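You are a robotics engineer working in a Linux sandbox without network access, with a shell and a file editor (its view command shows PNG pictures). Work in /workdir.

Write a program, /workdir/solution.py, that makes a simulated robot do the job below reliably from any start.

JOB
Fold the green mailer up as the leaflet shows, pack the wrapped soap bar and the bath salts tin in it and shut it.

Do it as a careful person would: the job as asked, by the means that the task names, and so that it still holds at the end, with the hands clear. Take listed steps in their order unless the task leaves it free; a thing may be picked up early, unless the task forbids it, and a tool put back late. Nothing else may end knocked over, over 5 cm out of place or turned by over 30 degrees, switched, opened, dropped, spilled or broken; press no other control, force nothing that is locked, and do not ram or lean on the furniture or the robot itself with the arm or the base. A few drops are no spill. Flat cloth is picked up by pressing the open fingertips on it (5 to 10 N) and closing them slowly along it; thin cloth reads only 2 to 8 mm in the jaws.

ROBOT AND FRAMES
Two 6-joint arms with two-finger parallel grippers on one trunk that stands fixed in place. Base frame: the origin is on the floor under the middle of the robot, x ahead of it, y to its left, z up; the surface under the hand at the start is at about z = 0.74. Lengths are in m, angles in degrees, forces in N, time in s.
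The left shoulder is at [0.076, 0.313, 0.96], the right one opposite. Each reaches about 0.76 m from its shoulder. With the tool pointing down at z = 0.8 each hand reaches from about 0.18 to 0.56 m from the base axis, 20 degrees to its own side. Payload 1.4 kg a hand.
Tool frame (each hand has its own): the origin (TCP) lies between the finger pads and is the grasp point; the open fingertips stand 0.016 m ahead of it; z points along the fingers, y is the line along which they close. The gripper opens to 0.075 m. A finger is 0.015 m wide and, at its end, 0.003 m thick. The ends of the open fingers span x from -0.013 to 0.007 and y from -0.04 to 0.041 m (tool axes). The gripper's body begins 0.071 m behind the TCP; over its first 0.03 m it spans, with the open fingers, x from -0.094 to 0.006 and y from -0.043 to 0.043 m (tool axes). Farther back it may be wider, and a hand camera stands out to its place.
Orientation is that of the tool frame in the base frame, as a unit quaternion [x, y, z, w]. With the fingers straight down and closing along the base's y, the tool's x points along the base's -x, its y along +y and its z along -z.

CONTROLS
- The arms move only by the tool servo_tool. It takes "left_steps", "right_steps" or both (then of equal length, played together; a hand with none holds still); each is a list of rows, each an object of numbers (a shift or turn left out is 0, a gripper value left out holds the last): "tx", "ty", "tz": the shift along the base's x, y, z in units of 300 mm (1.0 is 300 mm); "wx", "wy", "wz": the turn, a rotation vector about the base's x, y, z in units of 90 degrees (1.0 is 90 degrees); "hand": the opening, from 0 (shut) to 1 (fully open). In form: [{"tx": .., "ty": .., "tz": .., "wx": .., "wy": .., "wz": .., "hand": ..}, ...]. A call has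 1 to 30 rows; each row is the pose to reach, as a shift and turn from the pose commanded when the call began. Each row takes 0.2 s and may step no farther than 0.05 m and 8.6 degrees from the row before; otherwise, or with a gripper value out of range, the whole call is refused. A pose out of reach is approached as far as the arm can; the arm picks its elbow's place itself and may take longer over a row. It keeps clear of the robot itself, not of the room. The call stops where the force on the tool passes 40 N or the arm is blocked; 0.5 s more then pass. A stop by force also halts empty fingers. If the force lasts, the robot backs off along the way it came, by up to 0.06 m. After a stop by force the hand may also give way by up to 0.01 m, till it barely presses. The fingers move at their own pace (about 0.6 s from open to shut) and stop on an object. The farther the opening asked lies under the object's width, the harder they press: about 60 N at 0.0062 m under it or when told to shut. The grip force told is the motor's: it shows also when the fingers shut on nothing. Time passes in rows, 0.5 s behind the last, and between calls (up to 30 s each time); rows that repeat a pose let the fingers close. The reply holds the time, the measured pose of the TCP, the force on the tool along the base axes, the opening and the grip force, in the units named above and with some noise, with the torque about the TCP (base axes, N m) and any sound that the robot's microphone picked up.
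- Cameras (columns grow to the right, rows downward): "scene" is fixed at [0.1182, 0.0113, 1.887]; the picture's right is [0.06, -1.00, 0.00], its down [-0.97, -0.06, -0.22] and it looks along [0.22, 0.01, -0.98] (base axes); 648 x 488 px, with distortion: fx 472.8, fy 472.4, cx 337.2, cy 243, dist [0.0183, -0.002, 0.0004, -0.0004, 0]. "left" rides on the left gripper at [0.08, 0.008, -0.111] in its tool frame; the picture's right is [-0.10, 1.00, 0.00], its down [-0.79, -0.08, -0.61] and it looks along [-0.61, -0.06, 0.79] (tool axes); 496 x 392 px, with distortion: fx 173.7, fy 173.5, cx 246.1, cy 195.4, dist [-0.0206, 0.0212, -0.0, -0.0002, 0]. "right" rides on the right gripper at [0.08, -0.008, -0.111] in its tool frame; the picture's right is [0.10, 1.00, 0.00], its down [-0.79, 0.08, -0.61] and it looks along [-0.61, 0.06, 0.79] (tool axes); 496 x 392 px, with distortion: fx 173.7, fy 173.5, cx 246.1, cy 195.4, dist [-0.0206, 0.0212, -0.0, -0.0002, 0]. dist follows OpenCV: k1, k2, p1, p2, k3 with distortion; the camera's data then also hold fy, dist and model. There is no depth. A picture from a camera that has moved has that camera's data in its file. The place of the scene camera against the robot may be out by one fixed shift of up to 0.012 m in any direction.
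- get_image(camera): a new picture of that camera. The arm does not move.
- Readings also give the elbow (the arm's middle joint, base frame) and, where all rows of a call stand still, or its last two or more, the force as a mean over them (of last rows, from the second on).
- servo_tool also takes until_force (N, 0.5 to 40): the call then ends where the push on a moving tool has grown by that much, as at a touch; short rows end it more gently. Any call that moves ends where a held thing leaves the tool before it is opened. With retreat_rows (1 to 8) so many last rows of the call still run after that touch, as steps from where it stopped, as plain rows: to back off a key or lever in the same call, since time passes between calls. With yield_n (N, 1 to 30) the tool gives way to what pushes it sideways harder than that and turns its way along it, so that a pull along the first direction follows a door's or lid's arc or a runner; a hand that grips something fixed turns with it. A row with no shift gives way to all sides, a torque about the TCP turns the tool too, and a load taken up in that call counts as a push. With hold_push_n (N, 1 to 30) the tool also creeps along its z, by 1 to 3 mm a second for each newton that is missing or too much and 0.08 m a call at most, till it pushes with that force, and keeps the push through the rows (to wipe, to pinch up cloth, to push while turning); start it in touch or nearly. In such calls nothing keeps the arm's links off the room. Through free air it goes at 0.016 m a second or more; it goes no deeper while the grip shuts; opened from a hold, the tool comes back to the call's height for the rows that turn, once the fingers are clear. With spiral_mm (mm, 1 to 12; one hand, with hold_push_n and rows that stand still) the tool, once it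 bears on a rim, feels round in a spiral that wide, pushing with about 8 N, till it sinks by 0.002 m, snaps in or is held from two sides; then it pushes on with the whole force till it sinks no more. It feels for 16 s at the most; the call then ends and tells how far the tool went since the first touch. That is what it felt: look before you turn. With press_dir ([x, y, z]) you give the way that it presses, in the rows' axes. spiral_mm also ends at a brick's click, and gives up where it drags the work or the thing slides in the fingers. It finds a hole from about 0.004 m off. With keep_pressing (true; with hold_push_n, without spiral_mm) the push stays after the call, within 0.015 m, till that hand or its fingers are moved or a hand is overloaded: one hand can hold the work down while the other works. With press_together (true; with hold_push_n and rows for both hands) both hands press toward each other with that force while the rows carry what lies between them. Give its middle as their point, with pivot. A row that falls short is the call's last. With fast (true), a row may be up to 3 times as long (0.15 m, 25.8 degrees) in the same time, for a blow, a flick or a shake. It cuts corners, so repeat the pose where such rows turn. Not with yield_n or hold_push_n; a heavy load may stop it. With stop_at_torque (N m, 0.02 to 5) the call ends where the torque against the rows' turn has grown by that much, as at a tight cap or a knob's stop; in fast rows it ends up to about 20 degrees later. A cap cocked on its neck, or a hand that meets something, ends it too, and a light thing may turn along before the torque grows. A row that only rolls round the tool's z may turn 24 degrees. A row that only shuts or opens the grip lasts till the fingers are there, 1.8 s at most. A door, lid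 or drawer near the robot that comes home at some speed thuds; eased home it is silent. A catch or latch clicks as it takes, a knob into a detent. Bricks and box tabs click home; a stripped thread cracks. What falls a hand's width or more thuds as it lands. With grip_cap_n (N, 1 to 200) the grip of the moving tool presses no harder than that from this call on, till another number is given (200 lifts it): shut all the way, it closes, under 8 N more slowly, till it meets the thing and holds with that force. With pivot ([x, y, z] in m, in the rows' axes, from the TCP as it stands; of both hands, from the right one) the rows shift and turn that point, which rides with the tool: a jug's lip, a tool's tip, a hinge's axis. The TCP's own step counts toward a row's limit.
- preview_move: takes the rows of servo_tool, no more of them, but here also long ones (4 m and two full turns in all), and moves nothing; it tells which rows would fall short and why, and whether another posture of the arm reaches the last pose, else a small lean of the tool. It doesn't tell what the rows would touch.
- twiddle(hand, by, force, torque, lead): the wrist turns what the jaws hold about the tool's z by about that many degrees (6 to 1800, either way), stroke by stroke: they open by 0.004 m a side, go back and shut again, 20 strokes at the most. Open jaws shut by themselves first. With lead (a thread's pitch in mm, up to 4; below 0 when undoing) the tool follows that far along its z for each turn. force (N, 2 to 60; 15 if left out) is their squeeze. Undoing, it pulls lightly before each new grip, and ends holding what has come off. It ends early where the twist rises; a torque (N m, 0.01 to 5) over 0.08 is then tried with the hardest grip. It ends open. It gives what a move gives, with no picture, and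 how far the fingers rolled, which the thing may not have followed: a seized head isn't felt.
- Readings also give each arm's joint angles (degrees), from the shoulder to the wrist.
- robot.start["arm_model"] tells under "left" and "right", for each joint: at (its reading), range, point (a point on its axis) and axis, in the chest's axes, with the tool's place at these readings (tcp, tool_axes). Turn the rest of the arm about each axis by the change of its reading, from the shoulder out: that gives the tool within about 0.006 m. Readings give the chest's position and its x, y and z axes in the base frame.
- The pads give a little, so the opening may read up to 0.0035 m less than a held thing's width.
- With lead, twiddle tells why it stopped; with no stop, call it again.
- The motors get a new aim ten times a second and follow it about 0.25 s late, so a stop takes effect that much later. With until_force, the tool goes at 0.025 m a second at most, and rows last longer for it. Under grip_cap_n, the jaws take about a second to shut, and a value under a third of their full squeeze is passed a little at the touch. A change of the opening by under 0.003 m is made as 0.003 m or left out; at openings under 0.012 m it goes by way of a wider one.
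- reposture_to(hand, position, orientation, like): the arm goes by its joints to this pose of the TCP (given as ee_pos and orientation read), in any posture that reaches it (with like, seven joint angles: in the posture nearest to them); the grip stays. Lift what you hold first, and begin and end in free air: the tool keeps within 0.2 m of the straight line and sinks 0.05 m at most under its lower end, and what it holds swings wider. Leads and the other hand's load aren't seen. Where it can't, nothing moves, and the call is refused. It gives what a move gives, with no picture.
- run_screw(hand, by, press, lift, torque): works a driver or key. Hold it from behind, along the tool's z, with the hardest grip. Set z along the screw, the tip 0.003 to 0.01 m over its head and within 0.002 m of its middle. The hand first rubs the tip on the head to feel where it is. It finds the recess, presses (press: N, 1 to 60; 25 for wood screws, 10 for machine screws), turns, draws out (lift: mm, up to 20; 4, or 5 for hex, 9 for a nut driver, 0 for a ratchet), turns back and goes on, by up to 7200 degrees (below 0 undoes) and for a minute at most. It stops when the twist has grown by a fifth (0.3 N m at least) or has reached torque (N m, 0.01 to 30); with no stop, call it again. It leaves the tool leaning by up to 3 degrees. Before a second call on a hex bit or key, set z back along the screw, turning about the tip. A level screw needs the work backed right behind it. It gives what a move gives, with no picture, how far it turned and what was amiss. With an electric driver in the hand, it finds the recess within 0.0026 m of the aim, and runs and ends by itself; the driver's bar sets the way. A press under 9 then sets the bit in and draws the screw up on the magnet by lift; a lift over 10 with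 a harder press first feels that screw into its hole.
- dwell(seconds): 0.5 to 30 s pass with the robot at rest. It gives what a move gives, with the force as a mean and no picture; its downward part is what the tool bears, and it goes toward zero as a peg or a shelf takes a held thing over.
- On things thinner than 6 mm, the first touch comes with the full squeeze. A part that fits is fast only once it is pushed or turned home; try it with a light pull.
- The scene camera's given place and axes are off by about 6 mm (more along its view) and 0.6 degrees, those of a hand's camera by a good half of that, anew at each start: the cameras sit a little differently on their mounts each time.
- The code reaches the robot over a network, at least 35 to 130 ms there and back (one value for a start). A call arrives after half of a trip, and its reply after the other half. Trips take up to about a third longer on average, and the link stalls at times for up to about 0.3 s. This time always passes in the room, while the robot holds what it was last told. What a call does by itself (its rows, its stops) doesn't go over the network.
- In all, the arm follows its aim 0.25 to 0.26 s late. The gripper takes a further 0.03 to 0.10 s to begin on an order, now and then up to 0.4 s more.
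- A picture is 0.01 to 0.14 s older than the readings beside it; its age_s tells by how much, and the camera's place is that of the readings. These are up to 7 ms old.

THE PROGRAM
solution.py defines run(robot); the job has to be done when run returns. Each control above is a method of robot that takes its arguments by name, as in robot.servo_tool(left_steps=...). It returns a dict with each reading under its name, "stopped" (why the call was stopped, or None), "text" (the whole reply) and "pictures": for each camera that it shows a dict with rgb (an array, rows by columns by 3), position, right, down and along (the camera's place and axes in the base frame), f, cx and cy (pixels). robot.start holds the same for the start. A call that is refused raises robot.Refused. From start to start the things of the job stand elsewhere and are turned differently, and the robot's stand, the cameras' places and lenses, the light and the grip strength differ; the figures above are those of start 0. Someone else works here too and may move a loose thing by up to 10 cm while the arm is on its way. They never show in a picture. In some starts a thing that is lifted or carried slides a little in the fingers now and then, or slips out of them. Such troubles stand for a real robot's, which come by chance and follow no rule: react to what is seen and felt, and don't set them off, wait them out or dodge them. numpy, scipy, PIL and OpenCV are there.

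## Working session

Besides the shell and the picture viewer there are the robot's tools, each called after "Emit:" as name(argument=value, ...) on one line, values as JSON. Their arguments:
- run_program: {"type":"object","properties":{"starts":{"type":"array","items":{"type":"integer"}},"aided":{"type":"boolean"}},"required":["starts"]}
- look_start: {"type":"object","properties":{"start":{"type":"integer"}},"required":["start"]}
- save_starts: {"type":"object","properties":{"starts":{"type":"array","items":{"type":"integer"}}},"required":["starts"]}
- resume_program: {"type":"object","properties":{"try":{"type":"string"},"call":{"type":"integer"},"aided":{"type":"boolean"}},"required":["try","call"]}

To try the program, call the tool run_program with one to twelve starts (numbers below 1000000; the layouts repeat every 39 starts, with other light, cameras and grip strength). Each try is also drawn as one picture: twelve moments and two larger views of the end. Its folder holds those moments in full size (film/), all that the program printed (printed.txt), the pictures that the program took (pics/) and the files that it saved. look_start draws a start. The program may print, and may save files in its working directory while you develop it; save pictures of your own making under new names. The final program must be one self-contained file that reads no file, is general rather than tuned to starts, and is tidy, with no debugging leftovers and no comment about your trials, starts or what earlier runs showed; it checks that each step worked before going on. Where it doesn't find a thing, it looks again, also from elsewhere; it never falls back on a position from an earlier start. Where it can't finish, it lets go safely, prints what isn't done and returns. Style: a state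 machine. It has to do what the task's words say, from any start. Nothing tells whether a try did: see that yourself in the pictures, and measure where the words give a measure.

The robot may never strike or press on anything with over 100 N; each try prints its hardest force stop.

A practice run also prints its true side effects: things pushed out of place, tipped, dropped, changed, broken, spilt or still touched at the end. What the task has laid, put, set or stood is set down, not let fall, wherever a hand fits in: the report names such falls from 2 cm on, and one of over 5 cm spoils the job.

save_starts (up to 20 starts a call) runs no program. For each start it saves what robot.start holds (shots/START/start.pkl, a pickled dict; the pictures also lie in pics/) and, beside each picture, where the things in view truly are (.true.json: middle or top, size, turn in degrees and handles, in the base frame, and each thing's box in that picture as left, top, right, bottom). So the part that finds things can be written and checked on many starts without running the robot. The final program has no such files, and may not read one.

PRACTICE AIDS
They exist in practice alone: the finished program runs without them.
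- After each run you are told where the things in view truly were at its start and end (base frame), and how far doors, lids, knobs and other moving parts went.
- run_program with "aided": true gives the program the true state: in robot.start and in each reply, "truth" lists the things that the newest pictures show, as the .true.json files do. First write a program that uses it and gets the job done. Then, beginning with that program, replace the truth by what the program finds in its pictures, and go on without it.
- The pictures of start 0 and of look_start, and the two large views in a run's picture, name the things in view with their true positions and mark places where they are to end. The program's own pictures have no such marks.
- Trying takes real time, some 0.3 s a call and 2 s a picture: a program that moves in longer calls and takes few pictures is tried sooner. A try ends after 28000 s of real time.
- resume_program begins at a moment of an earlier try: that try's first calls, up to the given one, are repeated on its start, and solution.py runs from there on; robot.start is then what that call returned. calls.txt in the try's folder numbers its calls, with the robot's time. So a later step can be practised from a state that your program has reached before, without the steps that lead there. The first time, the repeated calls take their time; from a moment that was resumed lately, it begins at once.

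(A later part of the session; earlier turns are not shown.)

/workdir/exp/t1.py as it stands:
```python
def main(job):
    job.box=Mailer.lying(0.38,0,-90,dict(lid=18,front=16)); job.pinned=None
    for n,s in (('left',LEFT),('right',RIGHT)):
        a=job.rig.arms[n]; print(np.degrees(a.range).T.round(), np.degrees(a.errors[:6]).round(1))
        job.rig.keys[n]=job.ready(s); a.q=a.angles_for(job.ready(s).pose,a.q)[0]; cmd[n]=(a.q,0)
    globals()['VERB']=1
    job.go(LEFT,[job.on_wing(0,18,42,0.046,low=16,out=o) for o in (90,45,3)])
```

```bash
cd /workdir && cat src/j_lid.py src/k_move.py
```

```text
    # ------------------------------------------------------------ the lid's flaps

    def on_tuck(self, lid, tuck, grip, out=0.0, askew=0.0, **more):
        """The key at which the left hand has the tuck flap's left end between its fingers."""
        box, slant = self.box.folded(lid=lid, tuck=tuck), 15
        R = box.panels['tuck'].R @ ry(askew) @ aim((cos(slant), -sin(slant), 0), (0, -1, 0))
        return Key(box.at(-58, 249, 0, 'tuck') - R[:, 2] * out / 1000, R, grip, **more)

    def fold_tuck(self, end=112):
        """Takes the tuck flap by its end and rolls it over."""
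        self.pin(RIGHT, 'side')
        lid, tuck, key = self.box.angles['lid'], self.box.angles['tuck'], self.on_tuck
        self.go(LEFT, [key(lid + 12, tuck - 12, 0.06, 90, 22), key(lid + 4, tuck, 0.06, 45, 18),
                       key(lid + 4, tuck, 0.06, 0, 8, speed=0.06), key(lid + 5, tuck, 0.03)])
        self.go(LEFT, key(lid + 5, tuck, 0.0, wait=5), squeeze=40)
        self.peek(LEFT, 'tuck gripped')
        self.go(LEFT, [key(np.interp(a, (60, end), (lid + 5, 66 - end)), a, 0.0) for a in steps(tuck, end, 10)],
                speed=0.08)
        self.peek(LEFT, 'tuck over')
        self.rig.wait(2)
        rest = SET * (end - YIELD)
        self.go(LEFT, [key(np.interp(a, (rest, end), (lid, 66 - end)), a, 0.0) for a in steps(end, rest, 10)], speed=0.08)
        self.go(LEFT, [key(lid, rest, 0.03, wait=2, speed=0.08), key(lid, rest, 0.03, 45, speed=0.08),
                       key(lid + 8, rest, 0.03, 80, 15), self.ready(LEFT)])
        self.see(tuck=(58, 30), lid=(lid, 15))

    def at_wing(self, s, out, front, opening, **more):
        """The key at which the foremost fingertip stands this far (mm) out from the wing's crease and before the lid."""
        box, slant = self.box, 5
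        R = box.panels['lid'].R @ ry(-s * 15) @ aim((-s * cos(slant), -sin(slant), 0), (0, -1, 0))
        across = R[:, 1] * np.sign(R[:, 1] @ box.way(0, 0, 1, 'lid'))
        return Key(box.at(s * (82.6 + out), 173, front, 'lid') - across * opening / 2000, R, opening / 1000, **more)

    def fold_wing(self, s, gap=21, hold=6):
        """Sweeps a wing round with one finger, the other passing behind the lid, and pinches it over."""
        self.pin(-s, 'side' if s == LEFT else 'wing')
        rest, lid = self.box.angles['wing' + LETTER[s]], self.box.angles['lid']

        def key(*a, **more):
            return self.at_wing(s, *a, **more)

        behind = 53 * sin(rest) - 20
        self.go(s, [key(110, behind + 40, 10), key(85, behind, 10), key(42, behind, 10, speed=0.08)])
        sweep = [key(42 * cos(a) + 2, 42 * sin(a) + np.interp(a, (0, 20, 45, 75, 100), (-2, 8, 10, 3, 0)),
                     np.interp(a, (20, 75), (10, 56))) for a in steps(rest, 105, 15)]
        self.go(s, sweep, speed=0.06)
        self.peek(s, 'swept')
        self.go(s, [key(-24, 32, 48), key(-31, 22, 34)], speed=0.05, squeeze=20)
        self.peek(s, 'under')
        self.go(s, key(-36, gap - 10, gap, wait=2), speed=0.04)
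        self.peek(s, 'pinched')
        self.rig.wait(hold)
        self.go(s, [key(-30, 24, 36), key(-12, 38, 50), key(12, 40, 50), key(70, 50, 50)], speed=0.08)
        self.go(s, self.ready(s))
        self.see(lid=(lid - 3, 15), **{'wing' + LETTER[s]: (92, 30)})

    # ------------------------------------------------------------ shutting

    def on_lid(self, lid, force, gap=0.0, reach=95, drag=0.0, **more):
        """The key at which the left hand's shut fingers hold the lid at this angle by its outer face."""
        box, R = self.box.folded(lid=lid), self.axes(LEFT, (42, np.interp(lid, (-35, 0), (12, 0)), 0))
        gap += box.pierced('lid', Pose(box.at(0, 118 + reach, 0, 'lid'), R)(FINGERS))
        return Key(box.at(0, 118 + reach, -gap, 'lid'), R, 0.0, force * box.way(0, -drag, 1, 'lid'), **more)

    def crease_lid(self):
        """Swings the lid down, its wings going inside, while the other hand keeps the mailer from sliding."""
        self.unpin()
        lid, lean = self.box.angles['lid'], (38, 23, 100)

        def swing(first, last):
            return [self.on_lid(a, np.interp(a, (lid, 10), (0, 1)), 0, np.interp(a, (0, 85), (98, 75)), np.interp(a, (0, 25), (0, 1)))
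                    for a in steps(first, last, 10)]

        behind = self.on_lid(lid, 0, 12)
        self.rig.move(left=[self.key(LEFT, 160, 100, 200, (42, 10, 0)),
                            Key(behind.pose.t + self.box.way(-0.06, 0.01, 0.05), behind.pose.R), behind],
                      right=[self.key(RIGHT, 60, -100, 100, lean), self.key(RIGHT, -8, -78, 38, lean), self.key(RIGHT, -8, -60, 36, lean)])
        self.peek(-1, 'behind')
        self.rig.move(speed=0.06, left=swing(lid, 30), right=self.key(RIGHT, -8, -60, 36, lean, push=self.box.way(0, 0.6)))
        self.peek(-1, '30')
        self.go(RIGHT, [self.key(RIGHT, -8, -75, 36, lean), self.key(RIGHT, 90, -90, 90, lean), self.ready(RIGHT)])
        self.peek(-1, 'alone')
        self.go(LEFT, swing(30, 74), speed=0.06)
        self.peek(-1, '74')
        self.rig.wait(3)
        back = [self.on_lid(a, 0.5, 0, 75) for a in (60, 45, 30, 22)]
        self.go(LEFT, [*back, self.raised(back[-1], 0.05), self.ready(LEFT)], speed=0.08)
        self.see(lid=(42, 25))

    def astride(self, lid, tuck, force, gap=0.0, **more):
        """The key at which the right hand has one fingertip on the tuck flap and the other on or over the lid."""
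        box, opening = self.box.folded(lid=lid, tuck=tuck), 0.046
        across = box.way(0, cos(ASTRIDE[1]), sin(ASTRIDE[1]))
        reach = ((opening - 0.003) * -across @ box.way(0, 0, 1, 'lid')) / sin(tuck)
        tip = box.at(0, 227.3 + (38 if tuck < 95 else min(42, 1000 * reach)), -1 - gap, 'tuck')
        return Key(tip + across * opening / 2, self.axes(RIGHT, ASTRIDE), opening, force * box.way(0, 0, 1, 'tuck'), **more)

    def over_lid(self, lid, force, gap=0.0, **more):
        """The key at which the rear finger of the open right hand holds the lid down."""
        box, opening = self.box.folded(lid=lid), 0.072
        across = box.way(0, cos(ASTRIDE[1]), sin(ASTRIDE[1]))
        return Key(box.at(0, 186, -2 - gap, 'lid') - across * opening / 2, self.axes(RIGHT, ASTRIDE), opening,
                   force * box.way(0, 0, 1, 'lid'), **more)

    def tuck_in(self):
        """With the left hand behind the mailer, the right one bends the tuck flap in and takes the lid down."""
        lid, tuck, lean = self.box.angles['lid'], self.box.angles['tuck'], (48, 0, 90)
        self.go(LEFT, [self.key(LEFT, 140, 110, 100, lean), self.key(LEFT, -50, 116, 40, lean), self.key(LEFT, -60, 112, 8, lean),
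                     self.key(LEFT, -60, 90, 4, lean, speed=0.04), self.key(LEFT, -60, 90, 2, lean, push=-6 * UP)])
        start = self.astride(lid, tuck, 0, 12)
        self.go(RIGHT, [self.backed(start, 0.06), start])
        self.peek(1, 'at tuck')
        self.go(RIGHT, [self.astride(lid, tuck + 15, 0.8), self.astride(min(lid, 44), 90, 1.6), self.astride(44, 114, 2.2)],
                speed=0.04)
        self.peek(1, 'bent')
        self.go(RIGHT, [self.astride(56, 115, 2.1), self.astride(65, 112, 1.8)], speed=0.04)
        self.peek(1, 'entered')
        self.go(RIGHT, [self.over_lid(68, 0.8, wait=2), self.over_lid(78, 1.5), self.over_lid(90, 3), self.over_lid(91, 6)],
                speed=0.04)
        self.peek(1, 'down')
        self.rig.wait(6)
        self.go(RIGHT, [*self.let_up(RIGHT), self.over_lid(90, 0, 70), self.ready(RIGHT)])
        self.go(LEFT, [*self.let_up(LEFT), self.key(LEFT, -45, 115, 40, lean), self.key(LEFT, 60, 110, 150, lean), self.ready(LEFT)])
        self.see(lid=(91, 45), tuck=(88, 35))

    # ------------------------------------------------------------ sliding the mailer

    def stop_toward(self, goal):
        """Where to slide the mailer next, on a way to the goal that keeps it off what stands at the back."""
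        now, rim = self.box.pose, self.box.pose.inverse()(self.box.rim()[0][::3])

        def cost(a, b):
            step = b.minus(a)
            nearness = [max(0, 0.02 - self.table.clearance(a.nudged(step * k)(rim))) for k in np.linspace(0.1, 1, 10)]
            return 0.01 + gap(a, b) * (1 + 200 * sum(nearness))

        stops = [Pose(a.t + vec(dx, dy, 0), b.R) for a in (now, goal) for b in (now, goal)
                 for dx in (0, -0.03, -0.06) for dy in (0, 0.05) if a.t[0] + dx > max(0.29, self.table.near + 0.05)]
        stop = min((s for s in stops if gap(now, s) > 0.025), key=lambda s: cost(now, s) + cost(s, goal), default=goal)
        step = (stop if cost(now, stop) + cost(stop, goal) < cost(now, goal) else goal).minus(now)
        return now.nudged(step / max(1, np.linalg.norm(step[:3]) / 0.12, abs(step[5]) / np.radians(30)))

    def drag(self, goal, force=7.0):
        """Slides the blank to this pose with a fingertip of each hand pressed on it; tells whether there was a hold."""
        box, step = self.box, goal.minus(self.box.pose)
        flat = max(map(abs, box.angles.values())) < 7
        poses = [box.pose.nudged(step * k) for k in np.linspace(0, 1, 4)]
        options = {s: [] for s in HAND}
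        for s, spot in itertools.product(HAND, DRAG_SPOTS if flat else DRAG_SPOTS[:2]):
            track = np.array([pose(mm(*spot, 2)) for pose in poses])
            for R in [hand_axes(s * 40, out) for out in (4, 20, -12)] if flat else \
                    [self.axes(s, lean) for lean in ((10, 0, 45), (18, 0, 80), (18, 25, 45))]:
                slack = self.slack([(HAND[s], Key(point, R, push=-force * UP)) for point in track])
                options[s].append((min(12, slack), track, R))
        pairs = [(min(a[0], b[0]) + 15 * min((a[1] - b[1])[:, 1].min(), 0.34), a, b)
                 for a in options[LEFT] for b in options[RIGHT]
                 if (a[1] - b[1])[:, 1].min() > 0.22 and min(a[0], b[0]) > 3]
        if not pairs:
            return False
        holds = dict(zip(SIDES, max(pairs, key=lambda pair: pair[0])[1:]))
        self.rig.move(squeeze=40, **{name: [Key(track[0] + 0.07 * UP, R, 0.0), Key(track[0] + 0.014 * UP, R, speed=0.1),
                                            Key(track[0], R, speed=0.025), Key(track[0], R, push=-force * UP, wait=1)]
                                     for name, (_, track, R) in holds.items()})
        for name in SIDES: rep(self, name, 'down')
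        self.rig.move(speed=0.07, **{name: [Key(point + self.rig.tip(name).t - track[0] + 0.001 * UP, R,
                                                push=force * (0.3 * unit(track[-1] - track[0]) - UP)) for point in track]
                                     for name, (_, track, R) in holds.items()})
        for name in SIDES:
            rep(self, name, 'dragged')
            self.rig.trim(name, np.eye(3)[:2], 0.004, 0.03)
        for name in SIDES: rep(self, name, 'trimmed')
        self.rig.move(**{name: [*self.let_up(s), self.raised(self.rig.here(name), 0.09)] for s, name in HAND.items()})
        self.see(goal)
        return True

    def tow(self, goal):
        """Slides the half-made mailer to this pose by its front wall."""
        box, s = self.box, LEFT if self.box.pose.t[1] > -0.02 else RIGHT
        R, step = self.axes(s, (15, 94 - box.angles['front'], 90)), goal.minus(box.pose)
        hold = Key(box.at(s * 36, -98, 0, 'front'), R, 0.036, speed=0.06)
        held = [box.pose.nudged(step * k) @ box.pose.inverse() @ hold.pose for k in np.linspace(0, 1, 4)]
        self.go(s, [self.backed(hold, 0.07), hold])
        self.go(s, Key(hold.pose.t, R, 0.0, wait=5), squeeze=40)
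        self.go(s, [*[Key(pose.t + 0.003 * UP, pose.R) for pose in held], Key(held[-1].t, held[-1].R)], speed=0.06)
        self.rig.trim(HAND[s], np.eye(3)[:2], 0.003)
        free = Key(held[-1].t, held[-1].R, 0.036, wait=3)
        self.box = Mailer(goal, box.angles)
        self.go(s, [free, self.backed(free, 0.07), self.ready(s)])
        self.see(goal)

    def bring(self, goal, slack):
        """Slides the mailer, stroke by stroke, till it is near the goal and has about as much slack as there."""
        self.unpin()
        enough = min(slack(goal), 9) - 2.5
        for _ in range(12):
            left = gap(self.box.pose, goal)
            if left < 0.007 or left < 0.02 and slack(self.box.pose) > enough:
                break
            stop = self.stop_toward(goal)
            if self.box.angles['front'] > 65:
                self.tow(stop)
            elif not any(self.drag(self.box.pose.nudged(stop.minus(self.box.pose) * k)) for k in (1, 0.5, 0.25)):
                raise Trouble('there is no hold to slide the blank by')
        if gap(self.box.pose, goal) > 0.03:
            raise Trouble('the mailer does not slide to its place')
        self.rig.move(**{name: self.ready(s) for s, name in HAND.items()})
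        self.see()

    # ------------------------------------------------------------ the soap and the tin

    def best_heading(self, s, point, headings, tilt):
        """Of these headings of the hand at a point on the table: the best one's slack, and that heading."""
        def slack(yaw):
            return self.slack([(HAND[s], Key(point + z * UP, hand_axes(yaw, tilt))) for z in (0.005, 0.07)])
        return max(((min(slack(yaw), 14), yaw) for yaw in headings), key=lambda pair: pair[0])

    def grasp_for(self, thing, tilt):
        """The slack and the heading of the best grasp of a thing with the fingers tilted so."""
        s, point = thing.side, thing.pose.t
        outward = heading(point - self.rig.arms[HAND[s]].points[0])
        if thing.round:
            return self.best_heading(s, point, [outward + s * a for a in (0, 25, -25, 50, 75, 100)], tilt)
        along = wrap(2 * (heading(thing.pose.R[:, 0]) - outward)) / 2
        return self.best_heading(s, point, [outward + along, outward + along - np.copysign(180, along)], tilt)

    def search(self, thing):
        """Finds a thing anew, looking from one place after another."""
        name, side = HAND[thing.side], -thing.side
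        views = [self.rig.look(camera) for camera in ('scene', *SIDES)]
        for x, y, z, yaw in LOOKOUTS:
            if thing.find(views):
                return
            self.rig.move(**{name: Key((x, side * y, z), hand_axes(side * yaw, 10), OPENING)})
            views = [self.rig.look(name), self.rig.look('scene')]
        if not thing.find(views):
            raise Trouble(f'the {thing.name} is nowhere to be seen')

    def hover(self, thing, R):
        """Looks at a thing from close by; tells whether it still lies about where it lay."""
        s = thing.side
        self.go(s, Key(thing.pose.t + 0.085 * UP - 0.02 * R[:, 2], R, OPENING), speed=0.2, settle=2)
        score, pose = thing.fit([self.rig.look(HAND[s])], thing.pose.t, 0.024)
        note('hover', thing.name, round(score, 2), pose.minus(thing.pose))
        same = score > 0.3 and abs(pose.R[:, 0] @ thing.pose.R[:, 0]) > cos(20)
        if score > 0.3:
            thing.pose = pose
        else:
            self.search(thing)
        return same

    def pick(self, thing, yaw, tilt):
        """Takes hold of a thing, and gives the heading that the hand then has."""
        s, before = thing.side, thing.pose
        if not self.hover(thing, hand_axes(yaw, tilt)):
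            raise Moved(f'the {thing.name} had been moved')
        yaw += wrap(2 * np.degrees(thing.pose.minus(before)[5])) / 2
        hold = Key(thing.pose.t + 0.0055 * UP, hand_axes(yaw, tilt), OPENING, speed=0.05)
        self.go(s, [self.raised(hold, 0.05), self.raised(hold, 0.028), hold])
        self.go(s, Key(hold.pose.t, hold.pose.R, 0.0, wait=7), squeeze=20)
        self.check_grip(thing)
        return yaw

    def check_grip(self, thing):
        if abs(self.rig.width(HAND[thing.side]) - thing.width + 0.001) > 0.004:
            raise Moved(f'the {thing.name} is not in the fingers')

    def set_down(self, thing, point, R):
        """Lowers the held thing till it stands, and lets go of it."""
        s, foot, opening = thing.side, point + 0.0055 * UP, thing.width + 0.008
        self.go(s, [Key(foot + 0.01 * UP, R, speed=0.08), Key(foot, R, push=-2 * UP, speed=0.03, wait=1)])
        self.check_grip(thing)
        self.go(s, [Key(foot, R, opening, wait=3), Key(foot + 0.09 * UP, R, opening, speed=0.08)])
        thing.pose = Pose(vec(*point[:2], TABLE), rz(0 if thing.round else heading(R[:, 1]) - 90))

    def draw_near(self, thing, toward):
        """Slides a thing that is too far to grasp with the shut fingertips on its top."""
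        s = thing.side
        outward = heading(thing.pose.t - self.rig.arms[HAND[s]].points[0])
        tilt = max((40, 52, 64), key=lambda tilt: self.best_heading(s, thing.pose.t, [outward], tilt)[0])
        R = hand_axes(outward, tilt)
        if not self.hover(thing, R):
            raise Moved(f'the {thing.name} had been moved')
        top, shift = thing.pose.t + (thing.HEIGHT + 0.003) * UP, 0.13 * unit(toward - thing.pose.t)
        self.go(s, [Key(top + 0.05 * UP, R, 0.0), Key(top + 0.01 * UP, R), Key(top, R, push=-5 * UP, speed=0.03, wait=1),
                    Key(top + shift, R, push=10 * shift - 5 * UP, speed=0.06), Key(top + shift + 0.07 * UP, R)], squeeze=40)
        self.search(thing)

    def put_aside(self, thing):
        """Takes a thing to its own side of the table, where it is out of the way and easy to take."""
        s, spot = thing.side, self.spot_for(thing)
        for tilt in (20, 35, 5, -10):
            (here, yaw), (there, end) = self.grasp_for(thing, tilt), self.best_heading(s, spot, ASIDE_HEADINGS[s], tilt)
            if min(here, there) > 7:
                break
        else:
            return self.draw_near(thing, (spot + vec(0.45, -s * 0.2, TABLE)) / 2)
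        yaw = self.pick(thing, yaw, tilt)
        start = thing.pose.t
        self.go(s, [Key(start + (spot - start) * k + 0.022 * UP, hand_axes(yaw + (end - yaw) * k, tilt), speed=speed)
                    for k, speed in ((0, 0.05), (0.33, 0.12), (0.67, 0.12), (1, 0.12))])
        self.set_down(thing, spot, hand_axes(end, tilt))
        self.hover(thing, hand_axes(end, tilt))

    def spot_for(self, thing):
        s = thing.side
        spots = [vec(max(x, self.table.near + 0.06), -s * 0.47, TABLE) for x in ASIDE_DEPTHS[s]]
        return max(spots, key=lambda spot: self.best_heading(s, spot, ASIDE_HEADINGS[s], 20)[0])

    def packing_keys(self, thing):
        """The way of the hand that holds a thing, from beside the mailer to the thing's place in it."""
        x, y, turned = PACKED_AT[thing.name]
        point, R = self.box.at(x, y, CARD * 500), hand_axes(self.box.yaw + turned, 20)
        return [Key(self.box.at(thing.side * 170, 0, 100), R), Key(point + 0.09 * UP, R), Key(point + 0.0055 * UP, R)]

    def pack(self, thing):
        s = thing.side
        self.unpin()
        slack, yaw = self.grasp_for(thing, 20)
        if slack < 4:
            self.put_aside(thing)
            raise Moved(f'the {thing.name} lay awkwardly')
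        yaw = self.pick(thing, yaw, 20)
        beside, over, down = self.packing_keys(thing)
        end, lifted = yaw + wrap(heading(over.pose.R[:, 1]) - 90 - yaw), thing.pose.t + 0.03 * UP
        self.go(s, [Key(lifted, hand_axes(yaw, 20), speed=0.06),
                    Key((lifted + beside.pose.t) / 2, hand_axes((yaw + end) / 2, 20)), beside, over], speed=0.12)
        self.check_grip(thing)
        self.rig.trim(HAND[s], np.eye(3)[:2], 0.002)
        self.set_down(thing, down.pose.t - 0.0055 * UP, down.pose.R)
        score, thing.pose = thing.fit([self.rig.look(HAND[s])], thing.pose.t, 0.024)
        note('packed', thing.name, round(score, 2), self.box.pose.inverse()(thing.pose.t))
        self.go(s, [beside, self.ready(s)])
        self.see()
        if score < 0.25:
            self.search(thing)

    def holds(self, thing):
        """Whether the thing lies in the mailer."""
        x, y, _ = np.abs(self.box.pose.inverse()(thing.outline())).max(0)
        return x < 0.09 and y < 0.06
```

```bash
cd /workdir && cat src/l_plan.py src/m_machine.py exp/dev.py exp/ops.py exp/all.py mk.py lg last
```

```text
    # ------------------------------------------------------------ room to work

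    def slack(self, keys, points=np.empty((0, 3)), enough=-90.0):
        """The least room that these (hand, key) pairs and these points leave; the search ends below enough.

        It is counted in degrees to the joints' ends, and in steps of 3 mm to the table's edge and to what stands
        at the back.
        """
        balls = np.vstack([key.pose(HAND_BALLS[:, :3]) for _, key in keys] + [points])
        radii = np.r_[np.tile(HAND_BALLS[:, 3], len(keys)), np.zeros(len(points))]
        edge = min((key.pose.t[0] for _, key in keys if key.push[2] < -2), default=1.0) - self.table.near
        least = min(self.table.clearance(balls, radii), edge) / 0.003
        angles = {name: arm.rest for name, arm in self.rig.arms.items()}
        for name, key in keys:
            if least < enough:
                break
            angles[name], room = self.rig.arms[name].angles_for(key.pose, angles[name])
            least = min(least, room)
        return least

    def rehearse(self, steps):
        """Gives the slack that these steps would have, as a function of the mailer's pose."""
        actor, back = Rehearsal(self), self.box.pose.inverse()
        points = [self.box.rim()[0][::3]]
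        for step in steps:
            step.act(actor)
            points.append(actor.box.rim()[0][::3])
        keys, points = actor.rig.noted, np.vstack(points)

        def slack(pose, enough=-90.0):
            shift = pose @ back
            return self.slack([(name, Key(shift(key.pose.t), shift.R @ key.pose.R, push=key.push)) for name, key in keys],
                              shift(points), enough)
        return slack

    def place_for(self, steps, later):
        """The pose nearest to the usual one in which the mailer leaves room for these steps.

        A pose not much farther off that will do for the later steps too is preferred.
        """
        places = [pose for pose in PLACES if pose.t[0] > self.table.near + 0.05]
        alone, both = self.rehearse(steps), self.rehearse(steps + later)
        for margin in (9, 6, 3):
            best = next((pose for pose in places if alone(pose, margin) >= margin), None)
            if best:
                return next((pose for pose in places if gap(pose, HOME) < gap(best, HOME) + 0.04
                             and both(pose, margin) >= margin), best)
        raise Trouble('there is no room on the table for the next step')


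class StandIn:
    """Takes the rig's place in a rehearsal: notes the keys and moves nothing."""

    def __init__(self, rig):
        self.keys, self.clicks, self.noted = dict(rig.keys), 0, []

    def move(self, speed=None, settle=None, squeeze=None, **paths):
        for name, path in paths.items():
            path = path if isinstance(path, list) else [path]
            self.noted += [(name, key) for key in path]
            self.keys[name] = path[-1]

    def tip(self, name):
        return self.keys[name].pose

    def trim(self, *_, **__):
        pass

    def wait(self, _):
        pass


class Rehearsal(Job):
    """Goes through steps in thought, each with the result that is expected of it."""

    def __init__(self, job):
        self.rig, self.box, self.things, self.pinned = StandIn(job.rig), job.box, job.things, None

    def see(self, pose=None, **angles):
        self.box = self.box.folded(**{name: expected for name, (expected, _) in angles.items()})

    def peek(self, *_):
        pass

    def pack(self, thing):
        self.unpin()
        self.go(thing.side, self.packing_keys(thing))


# ---------------------------------------------------------------- the order of work

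class Step:
    """One step: what it is for, how it is done, and how it shows that it is done."""

    def __init__(self, purpose, act, done, tries=3):
        self.purpose, self.act, self.done, self.tries = purpose, act, done, tries


def bent(least, *panels):
    return lambda job: sum(job.box.angles[panel] for panel in panels) >= least


def ear_step(s, wall):
    panel = f'ear{wall}{LETTER[s]}'
    return Step(f'fold the {HAND[s]} ears in', lambda job: job.fold_ear(s, wall), bent(68, panel))


def side_steps(s):
    outer, top, inner = (name + LETTER[s] for name in ('outer', 'top', 'inner'))
    return [Step('stand the front wall upright', lambda job: job.touch_up(s, 'front'), bent(82, 'front')),
            Step('stand the back wall upright', lambda job: job.touch_up(s, 'back'), bent(82, 'back')),
            Step(f'lift the {HAND[s]} flap', lambda job: job.lift_flap(s), bent(10, top, inner), 5),
            Step(f'roll the {HAND[s]} wall in', lambda job: job.roll_side(s), bent(255, outer, top, inner))]


def wing_step(s):
    return Step(f'fold the {HAND[s]} wing', lambda job: job.fold_wing(s), bent(84, 'wing' + LETTER[s]))


def packing_step(name):
    return Step(f'pack the {name}', lambda job: job.pack(job.things[name]), lambda job: job.holds(job.things[name]), 6)


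STAGES = [       # the steps of one stage are done with the mailer in one place
    [Step('lift the front wall', lambda job: job.lift_front(), bent(8, 'front'), 5)],
    [Step('lift the lid', lambda job: job.lift_lid(), bent(13, 'back', 'lid'), 5),
     Step('fold the back wall up', lambda job: job.fold_back_wall(), bent(70, 'back'))],
    [Step('fold the front wall up', lambda job: job.fold_front_wall(), bent(70, 'front')),
     *[ear_step(s, wall) for s in (LEFT, RIGHT) for wall in 'BF'], *side_steps(RIGHT), *side_steps(LEFT)],
    [Step('fold the tuck flap', lambda job: job.fold_tuck(), bent(42, 'tuck')), wing_step(LEFT), wing_step(RIGHT)],
    [packing_step('soap'), packing_step('tin'),
     Step('crease the lid', lambda job: job.crease_lid(), bent(28, 'lid')),
     Step('shut the lid', lambda job: job.tuck_in(), bent(86, 'lid'))]]


class Machine:
    """The state machine.  Each state is a method that gives the next state."""

    def __init__(self, job):
        self.job = job
        self.stages = [list(stage) for stage in STAGES]
        self.placed = False
        self.tries = self.troubles = 0

    def run(self):
        state = self.survey
        while state:
            try:
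                state = state()
            except Trouble as trouble:
                note('TROUBLE', trouble)
                self.troubles += 1
                self.reason = str(trouble)
                state = self.recover if self.troubles < 15 else self.give_up

    def survey(self):
        self.job.survey()
        return self.clear

    def clear(self):
        """Gets the soap and the tin out of the way of the folding."""
        job = self.job
        for thing in job.things.values():
            for _ in range(4):
                if not job.aside(thing):
                    job.put_aside(thing)
            if not job.aside(thing):
                raise Trouble(f'the {thing.name} stays in the way')
            job.park(HAND[thing.side])
        job.see(job.box.pose)
        self.cleared = True
        return self.choose

    def choose(self):
        """Strikes the steps that are done off the list."""
        while self.stages and self.stages[0][0].done(self.job):
            self.stages[0].pop(0)
            self.tries = 0
            if not self.stages[0]:
                self.stages.pop(0)
                self.placed = False
        if not self.stages:
            return self.finish
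        if self.tries >= self.stages[0][0].tries:
            self.reason = 'it did not work in several tries'
            return self.give_up
        return self.place

    def place(self):
        """Slides the mailer to where there is room for the stage, unless it stands well enough."""
        job, stage = self.job, self.stages[0]
        cramped = job.rehearse(stage[:1])(job.box.pose) < 3
        if cramped or not self.placed:
            goal = job.place_for(stage, sum(self.stages[1:2], []))
            note('PLACE', goal.t, heading(goal.R[:, 0]), 'cramped', cramped, 'gap', gap(job.box.pose, goal))
            if cramped or gap(job.box.pose, goal) > 0.025:
                job.bring(goal, job.rehearse(stage))
        self.placed = True
        return self.work

    def work(self):
        self.tries += 1
        note('STEP', self.stages[0][0].purpose, self.tries)
        save(self.job, machine=self)
        self.stages[0][0].act(self.job)
        return self.choose

    def recover(self):
        self.job.withdraw()
        if self.job.table is None:
            return self.survey
        self.job.see(self.job.box.pose)
        for thing in self.job.things.values():
            if not self.job.holds(thing):
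                self.job.search(thing)
        return self.choose if getattr(self, 'cleared', False) else self.clear

    def finish(self):
        self.job.unpin()
        self.job.park()
        print('Done: the mailer is folded, packed and shut.')

    def give_up(self):
        print(f'Not done: {", ".join(dict.fromkeys(step.purpose for stage in self.stages for step in stage))} '
              f'({self.reason}).')
        note('GIVE UP', self.reason)
        self.job.withdraw()


import pickle, builtins, base64, time, zlib
np.set_printoptions(precision=4, suppress=True, linewidth=220)
def note(*a):
    with open('log.txt','a') as f: builtins.print(*a,file=f)
TNAME={'front wall':'front','back wall':'back','lid':'lid','tuck flap':'tuck'}
for _s,_n in (('right','R'),('left','L')):
    for _a,_b in (('outer wall','outer'),('wall top','top'),('inner wall','inner'),('front ear','earF'),('back ear','earB'),('lid wing','wing')): TNAME[f'{_s} {_a}']=_b+_n
class Spy:
    """dev: counts calls, keeps the truth"""
    def __init__(s,robot,start=None,n=0): s.r=robot; s.start=start or robot.start; s.n=n; s.truth={}; s.fresh={}; s.Refused=robot.Refused
    def __getattr__(s,k):
        if k.startswith('__') or k=='r': raise AttributeError(k)
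        def f(**kw):
            out=getattr(s.r,k)(**kw); s.n+=1
            if k=='servo_tool':
                s.fresh={}
                for l in out['text'].split('\n'):
                    if not l.startswith(('clock','left_','right_','chest','left joints','right joints','stops so far')): note('   TEXT',s.n,l)
            for t in out.get('truth',[]) if k=='get_image' else []:
                n=t['name'].replace('green mailer ',''); n=TNAME.get(n,n); s.truth[n]=t; s.fresh[n]=t
            return out
        return f
    def __getstate__(s): return {k:v for k,v in s.__dict__.items() if k not in('r','Refused')}
    def __setstate__(s,d): s.__dict__.update(d)
def tstr(T):
    m=T.get('green mailer'); s=f"M {m['centre']} yaw {m['yaw']} tilt {m['tilt']} " if m else ''
    return s+' '.join(f"{k}={T[k]['now']:.0f}" for k in NAMES if k in T and abs(T[k]['now'])>=0.5)
def tell(job,tag='',cams=('scene',)):
    vs=[job.rig.look(c) for c in cams]; note(f'[{job.rig.robot.n}]',tag,tstr(job.rig.robot.fresh)); return vs
def rep(job,name,tag=''):
    rig=job.rig; e=rig.tip(name).minus(rig.keys[name].pose)
    loc=job.box.pose.inverse()(rig.tip(name).t)*1000 if job.box is not None else ''
    note(f'   [{rig.robot.n}]',tag,name,'tip',np.round(rig.tip(name).t,4),'box',np.round(loc,1),'err',np.round(e[:3]*1000,1),np.round(np.degrees(e[3:]),1),'F',rig.reply[name+'_ft_force'],'w',rig.width(name))
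def true_box(job):
    T=job.rig.robot.truth; m=T['green mailer']
    return Mailer.lying(*m['centre'][:2],m['yaw'],{k:T[k]['now'] for k in NAMES[1:] if k in T})
def _enc(o):
    if type(o).__name__ in ('Pose','Arm','Rig','Key','Mailer','Job','Spy','Table','Thing'):
        return {'__cls__':type(o).__name__,'d':{k:_enc(v) for k,v in (o.__getstate__() if isinstance(o,Spy) else o.__dict__).items() if k not in('start','views')}}
    if isinstance(o,dict): return {k:_enc(v) for k,v in o.items() if k not in('pictures',)}
    if isinstance(o,(list,tuple)): return type(o)(_enc(v) for v in o)
    return o
def _dec(o):
    if isinstance(o,dict) and '__cls__' in o:
        c=globals()[o['__cls__']]; x=c.__new__(c); x.__dict__.update({k:_dec(v) for k,v in o['d'].items()}); return x
    if isinstance(o,dict): return {k:_dec(v) for k,v in o.items()}
    if isinstance(o,(list,tuple)): return type(o)(_dec(v) for v in o)
    return o
def save(job,tag='',machine=None):
    if machine: job.progress=(len(machine.stages),len(machine.stages[0]),machine.tries-1)
    n=job.rig.robot.n; pickle.dump(_enc(job),open(f'state_{n}.pkl','wb')); note(f'SAVED call {n} t={job.rig.reply["clock"]}',tag)
def begin(robot):
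    if STATE is None: return Job(Spy(robot))
    job=_dec(pickle.loads(zlib.decompress(base64.b64decode(STATE)))); job.rig.robot.r=robot; job.rig.robot.Refused=robot.Refused; return job
_look=Rig.look
def vdump(v,job):
    d=dict(name=v.name,png=cv2.imencode('.png',v.rgb[...,::-1])[1].tobytes(),t=v.pose.t,R=v.pose.R,f=v.f,c=v.c,k=v.k,gains=job.rig.gains.get(v.name,1.0))
    return d
def machine_of(job):
    m=Machine(job)
    if hasattr(job,'progress'):
        a,b,m.tries=job.progress; m.stages=m.stages[len(m.stages)-a:]; m.stages[0]=m.stages[0][len(m.stages[0])-b:]; m.placed=m.cleared=True; m.survey=m.choose
    return m
def run(robot):
    job=begin(robot)
    try: main(job)
    except Exception:
        import traceback; note(traceback.format_exc())
    save(job,'end')
def true_pose(job):
    T=job.rig.robot.truth; m=T['green mailer']; F=job.rig.robot.fresh
    yaw=m['yaw']
    ax=[(F[k]['pivot'],mm(*p,0)) for k,p in (('outerL',(-90.8,0)),('outerR',(90.8,0))) if k in F]
    if len(ax)==2: yaw=(yaw+yaw+wrap(heading(np.subtract(ax[1][0],ax[0][0]))-yaw))/2
    return Mailer.lying(*m['centre'][:2],yaw).pose
def sync(job,tag='',cams=('scene',)):
    """dev: the box from the truth"""
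    vs=tell(job,tag,cams); T=job.rig.robot.truth
    if not hasattr(job,'shift'): job.shift=job.box.pose@true_pose(job).inverse()
    job.box=Mailer(job.shift@true_pose(job),{k:T[k]['now'] for k in NAMES[1:] if k in T}); return vs
def _peek(job,s,tag):
    tell(job,'  . '+tag,(HAND[s],)); rep(job,HAND[s])
Job.peek=_peek
def _surveyed(job,views):
    job.shift=job.box.pose@true_pose(job).inverse(); T=job.rig.robot.truth
    note('table near',job.table.near,'far',np.round(job.table.far[40:-40:12],2),'shift',job.shift.minus(Pose()))
    for th,n in zip(job.things.values(),('wrapped soap bar','bath salts tin')):
        if n in T: note('  ',th.name,th.pose.t,'err',np.round((th.pose.t-job.shift(np.array(T[n]['centre'])))[:2]*1000,1))
    save(job,'surveyed')
Job.surveyed=_surveyed
def _see(job,pose=None,**angles):
    before=job.box; vs=sync(job,'SEE',('left','right','scene')); rig=job.rig
    if pose is not None: note('      off the expected pose',np.round(job.box.pose.minus(pose)[[0,1,5]]*(1000,1000,57.3),1))
    pickle.dump(dict(views=[vdump(v,job) for v in vs],before=(before.pose.t,before.pose.R,before.angles),true=(job.box.pose.t,job.box.pose.R,job.box.angles),
        pose=None if pose is None else (pose.t,pose.R),angles=angles,pinned=job.pinned,fresh=list(rig.robot.fresh),tilt=rig.robot.truth['green mailer']['tilt'],
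        things={n:(t.pose.t,t.pose.R) for n,t in job.things.items()},tips={h:(rig.tip(h).t,rig.tip(h).R,rig.width(h),rig.keys[h].push) for h in SIDES},q={h:rig.arms[h].q for h in SIDES}),open(f'see_{rig.robot.n:04d}.pkl','wb'))
Job.see=_see
def obs(job,tag=''):
    sync(job,tag,('left','right','scene'))
def fine(job,*names): note('     ',' '.join(f"{k}={job.rig.robot.truth[k]['now']}" for k in names))
def main(job):
    machine_of(job).run()
#!/usr/bin/env python3
"""mk.py exp.py [state.pkl] : builds a development solution.py"""
import sys,glob,base64,zlib,os
src=''.join(open(f).read() for f in sorted(glob.glob('/workdir/src/[a-y]_*.py')))
st='None' if len(sys.argv)<3 else repr(base64.b64encode(zlib.compress(open(sys.argv[2],'rb').read())).decode())
ops=open('/workdir/exp/ops.py').read() if os.path.exists('/workdir/exp/ops.py') else ''
open('/workdir/solution.py','w').write(src+open('/workdir/exp/dev.py').read()+f'\nSTATE={st}\n'+ops+open(sys.argv[1]).read())
compile(open('/workdir/solution.py').read(),'solution.py','exec')
#!/bin/bash
# lg [width] [drop-regex] [start]: logs of the last run(s)
for d in $(ls -d /workdir/runs/* | grep "$(ls -d /workdir/runs/* | tail -1 | sed 's/_start.*//')" | grep "start${3:-.*}$"); do echo "== $d"; cat $d/log.txt | grep -v "stops so far\|^calibrated\|^ \[\|^ *-\?[0-9]\|^search\|^blank" | sed -E "s/ (${2:-zzz})=[-0-9]+//g; s/\(the readings are from.*//" | cut -c1-${1:-200}; done
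#!/bin/bash
# last cols scale [glob] : montage of the last run's pictures
d=$(ls -d /workdir/runs/* | tail -1)
python3 /workdir/tmp/mont.py /workdir/tmp/m.png $1 $2 $(ls $d/pics/${3:-*}.png | tail -${4:-12})
```

```bash
cd /workdir && cat tmp/t1.py tmp/t2.py tmp/st.py tmp/drym.py tmp/seem.py; ls runs | tail -12; df -h /workdir | tail -1
```

```text
exec(open('/workdir/tmp/base.py').read()); import time,os
TN=None
def draw(sights,m,out):
    ims=[]
    for s in sights:
        v=s.view; im=cv2.resize(np.clip(v.colour,0,255).astype(np.uint8)[...,::-1],None,fx=2,fy=2,interpolation=cv2.INTER_CUBIC)
        seen,p,uv,n=s.edges(m,m.silhouette(v)); c,o=s.drops(uv,n,2.0)
        for a,k in zip(uv,c): cv2.circle(im,tuple(np.round((a*2+0.5)*16).astype(int)),20,(0,255,255) if k>0.5 else (0,0,255),-1,cv2.LINE_AA,4)
        ctr=np.clip(np.round(np.median(uv,0)*2 if len(uv) else (400,400)).astype(int),(270,220),(im.shape[1]-270,im.shape[0]-220)); ims.append(im[ctr[1]-220:ctr[1]+220,ctr[0]-270:ctr[0]+270])
    out.append(np.hstack(ims))
def case(r,n):
    V=[loadview(f'/workdir/runs/{r}_start8/view_{n-k:04d}_{c}.pkl') for c,k in (('left',2),('right',1),('scene',0))]
    T=V[-1].d['truth']; m=T['green mailer']; sh=SH
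    true=Mailer(sh@Mailer.lying(*m['centre'][:2],m['yaw']).pose,{k:T[k]['now'] for k in NAMES[1:] if k in T})
    for v in V: v.balance(G[v.name])
    return V,true
def st(f): return pickle.load(open('/workdir/runs/'+f,'rb'))['d']
G=st('087_start8/state_37.pkl')['rig']['d']['gains']; SH=st(glob.glob('/workdir/runs/085_start8/state_*')[0][14:])['shift']['d']; SH=Pose(SH['t'],SH['R'])
if __name__=='__main__':
    out=[]
    for r,n in (('073',178),('074',184),('081',344),('085',424)):
        V,true=case(r,n); S=[Sight(v,(0.0015,0.08) if v.name=='scene' else (0.005,1.5)) for v in V]
        t0=time.time(); m=refine(S,true,{k:3 for k in NAMES[1:] if abs(true.angles[k])>1},(8,6,4,3,2,2)); 
        print(r,n,round(time.time()-t0,2),m.pose.minus(true.pose)[[0,1,5]]*(1000,1000,57.3),{k:(round(true.angles[k]),round(m.angles[k]-true.angles[k],1)) for k in NAMES[1:] if abs(true.angles[k])>1})
        print('   ',[(round(s.agreement(m)[1].mean(),2),np.round(s.view.pose.minus(s.told)*np.repeat([1000,57.3],3),1)) for s in S])
        draw(S,m,out)
    cv2.imwrite('/workdir/tmp/m.png',np.vstack(out))
__name__='x'; exec(open('/workdir/tmp/t1.py').read())
tr=[]
for f in sorted(glob.glob('/workdir/runs/0[5-8]*_start8/view_*_scene.pkl')):
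    n=int(f[-14:-10]); d=os.path.dirname(f)
    if os.path.exists(f'{d}/view_{n-1:04d}_right.pkl') and os.path.exists(f'{d}/view_{n-2:04d}_left.pkl'): tr.append((d[-10:-7],n))
part=int(sys.argv[1]); rng=np.random.default_rng(part); res=[]
for r,n in tr[5+part::2]:
    V,true=case(r,n); T=V[-1].d['truth']; A=dict(true.angles); known=[k for k in NAMES[1:] if k in T]
    ask={}
    for k in NAMES[1:]:
        if k not in known:
            L=k[-1]
            if k.startswith('ear') and int(r)>=77 or k.startswith('ear') and A['inner'+L]+A['top'+L]>170: A[k]=90
            elif k.startswith(('outer','top')) and A['inner'+L]>80: A[k]=90
            elif k=='lid' and A['back']>50: A[k]=-30; ask[k]=(-30,25)
            elif k.startswith('wing') and int(r)>=79: A[k]=90; ask[k]=(60,60)
            elif k.startswith('wing') and A['back']>50: A[k]=5; ask[k]=(5,10)
            elif k.startswith('ear') and A['back']>50: A[k]=-20; ask[k]=(30,70)
    cand=[k for k in known if abs(A[k])>5 and not (k.startswith('ear') and A['inner'+k[-1]]>60) and not k.startswith('top') and not (A['lid']>70 and k[:4] in('wing','tuck'))]
    B=dict(A)
    for k in rng.permutation(cand)[:2]: ask[str(k)]=(A[k]+rng.choice([-12,12]),25); B[k]=0
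    pose=true.pose.nudged(np.r_[rng.normal(0,0.002,2),0,0,0,rng.normal(0,0.02)])
    tips=V[-1].d['tips']
    S=[Sight(v,(0.0015,0.08) if v.name=='scene' else (0.005,1.5)) for v in V]
    t0=time.time(); m,share=track(S,Mailer(pose,B),pose,ask,[k for k in NAMES[1:] if abs(A[k])>1 or k in ask])
    err={k:round(m.angles[k]-A[k]) for k in known if abs(m.angles[k]-A[k])>2.5}
    print(r,n,'%.1fs %.2f'%(time.time()-t0,share),np.round(m.pose.minus(true.pose)[[0,1,5]]*(1000,1000,57.3),1),' '.join(f"{k}{'*'*(k in ask)}={A[k]:.0f}{e:+d}" for k,e in err.items()),flush=True)
"""exec this: gives load(state file) -> job, with the current src"""
import glob
exec(''.join(open(f).read() for f in sorted(glob.glob('/workdir/src/[a-y]_*.py')))+open('/workdir/exp/dev.py').read())
def note(*a): print(*a)
def load(f): return _dec(pickle.load(open(f if f.startswith('/') else '/workdir/runs/'+f,'rb')))
"""drym.py start [quiet]: the whole machine without the robot, on a surveyed layout"""
import sys; S=int(sys.argv[1]); QUIET=len(sys.argv)>2
sys.argv=['dry.py','/workdir/tmp/empty.py','/workdir/runs/017_start8/state_49.pkl']
open('/workdir/tmp/empty.py','w').write('def main(job): pass\n')
_p=print
def print(*a,**k):
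    s=' '.join(map(str,a))
    if not QUIET or '!!!' in s or s.startswith(('PLACE','TROUBLE','GIVE','Done','Not','time','drag','aside')): _p(s)
exec(open('/workdir/tmp/dry.py').read().replace("exec(open('/workdir/exp/ops.py')","#"))
import time
old=job; job=Job.__new__(Job); job.__dict__.update(old.__dict__); job.things={'soap': Thing('soap', LEFT, 0.046), 'tin': Thing('tin', RIGHT, 0.051)}; job.pinned=None; job.rig.gains={}
for a in job.rig.arms.values(): a.rest=a.solve(Pose((0.33,a.side*0.18,0.86),DOWN),a.q)[0]
fs=sorted(glob.glob(f'/workdir/runs/*_start{S}/state_*.pkl'),key=lambda f:(-int(f.split('/')[3][:3]),int(f.split('_')[-1][:-4])))
st=next((j for j in (_dec(pickle.load(open(f,'rb'))) for f in fs if int(f.split('/')[3][:3])>86) if getattr(j,'table',None) is not None and not hasattr(j,'progress')),None)
if st: job.box,job.table,job.things=st.box,st.table,st.things
else:
    V,B,T_,shift=survey(S); balance(V,B); job.box=B
    for th in job.things.values(): th.find(V)
    job.table=Table(V,B,job.things.values())
Job.survey=nothing; Job.search=nothing; Job.check_grip=nothing
Thing.fit=lambda self,v,near,reach=0: (0.8,self.pose)
def _dsee(self,pose=None,**k):
    self.box=Mailer(pose or self.box.pose,self.box.angles|{n:v[0] for n,v in k.items()})
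    if pose is not None: print('drag',self.box.pose.t[:2],round(self.box.yaw),'clear',round(1000*self.table.clearance(self.box.rim()[0])))
Job.see=_dsee
_dn=Job.draw_near
def dn(self,thing,toward):
    _dn(self,thing,toward); thing.pose=Pose(thing.pose.t+0.12*unit(toward-thing.pose.t),thing.pose.R); print('aside: slid',thing.name,thing.pose.t)
Job.draw_near=dn
t0=time.time(); Machine(job).run(); print('time',round(T[0]),'cpu',round(time.time()-t0))
"""seem.py cols scale cam files...: montage of see dumps"""
import sys,pickle,cv2,numpy as np
cols,sc,cams=int(sys.argv[1]),float(sys.argv[2]),sys.argv[3].split(','); ims=[]
for f in sys.argv[4:]:
    for v in pickle.load(open(f,'rb'))['views']:
        if v['name'] in cams:
            im=cv2.imdecode(np.frombuffer(v['png'],np.uint8),1); im=cv2.resize(im,(496,392)) if v['name']=='scene' else im
            im=cv2.resize(im,None,fx=sc,fy=sc,interpolation=cv2.INTER_AREA); cv2.putText(im,f[-22:-4],(4,14),0,0.45,(0,0,255),1); ims.append(im)
while len(ims)%cols: ims.append(np.zeros_like(ims[0]))
cv2.imwrite('/workdir/tmp/m.png',np.vstack([np.hstack(ims[i:i+cols]) for i in range(0,len(ims),cols)]))
086_start37
086_start5
086_start7
087_start1
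087_start13
087_start19
087_start26
087_start5
087_start8
088_start5
089_start5
090_start5
/dev/vda        252G  4.1G   78G   5% /
```

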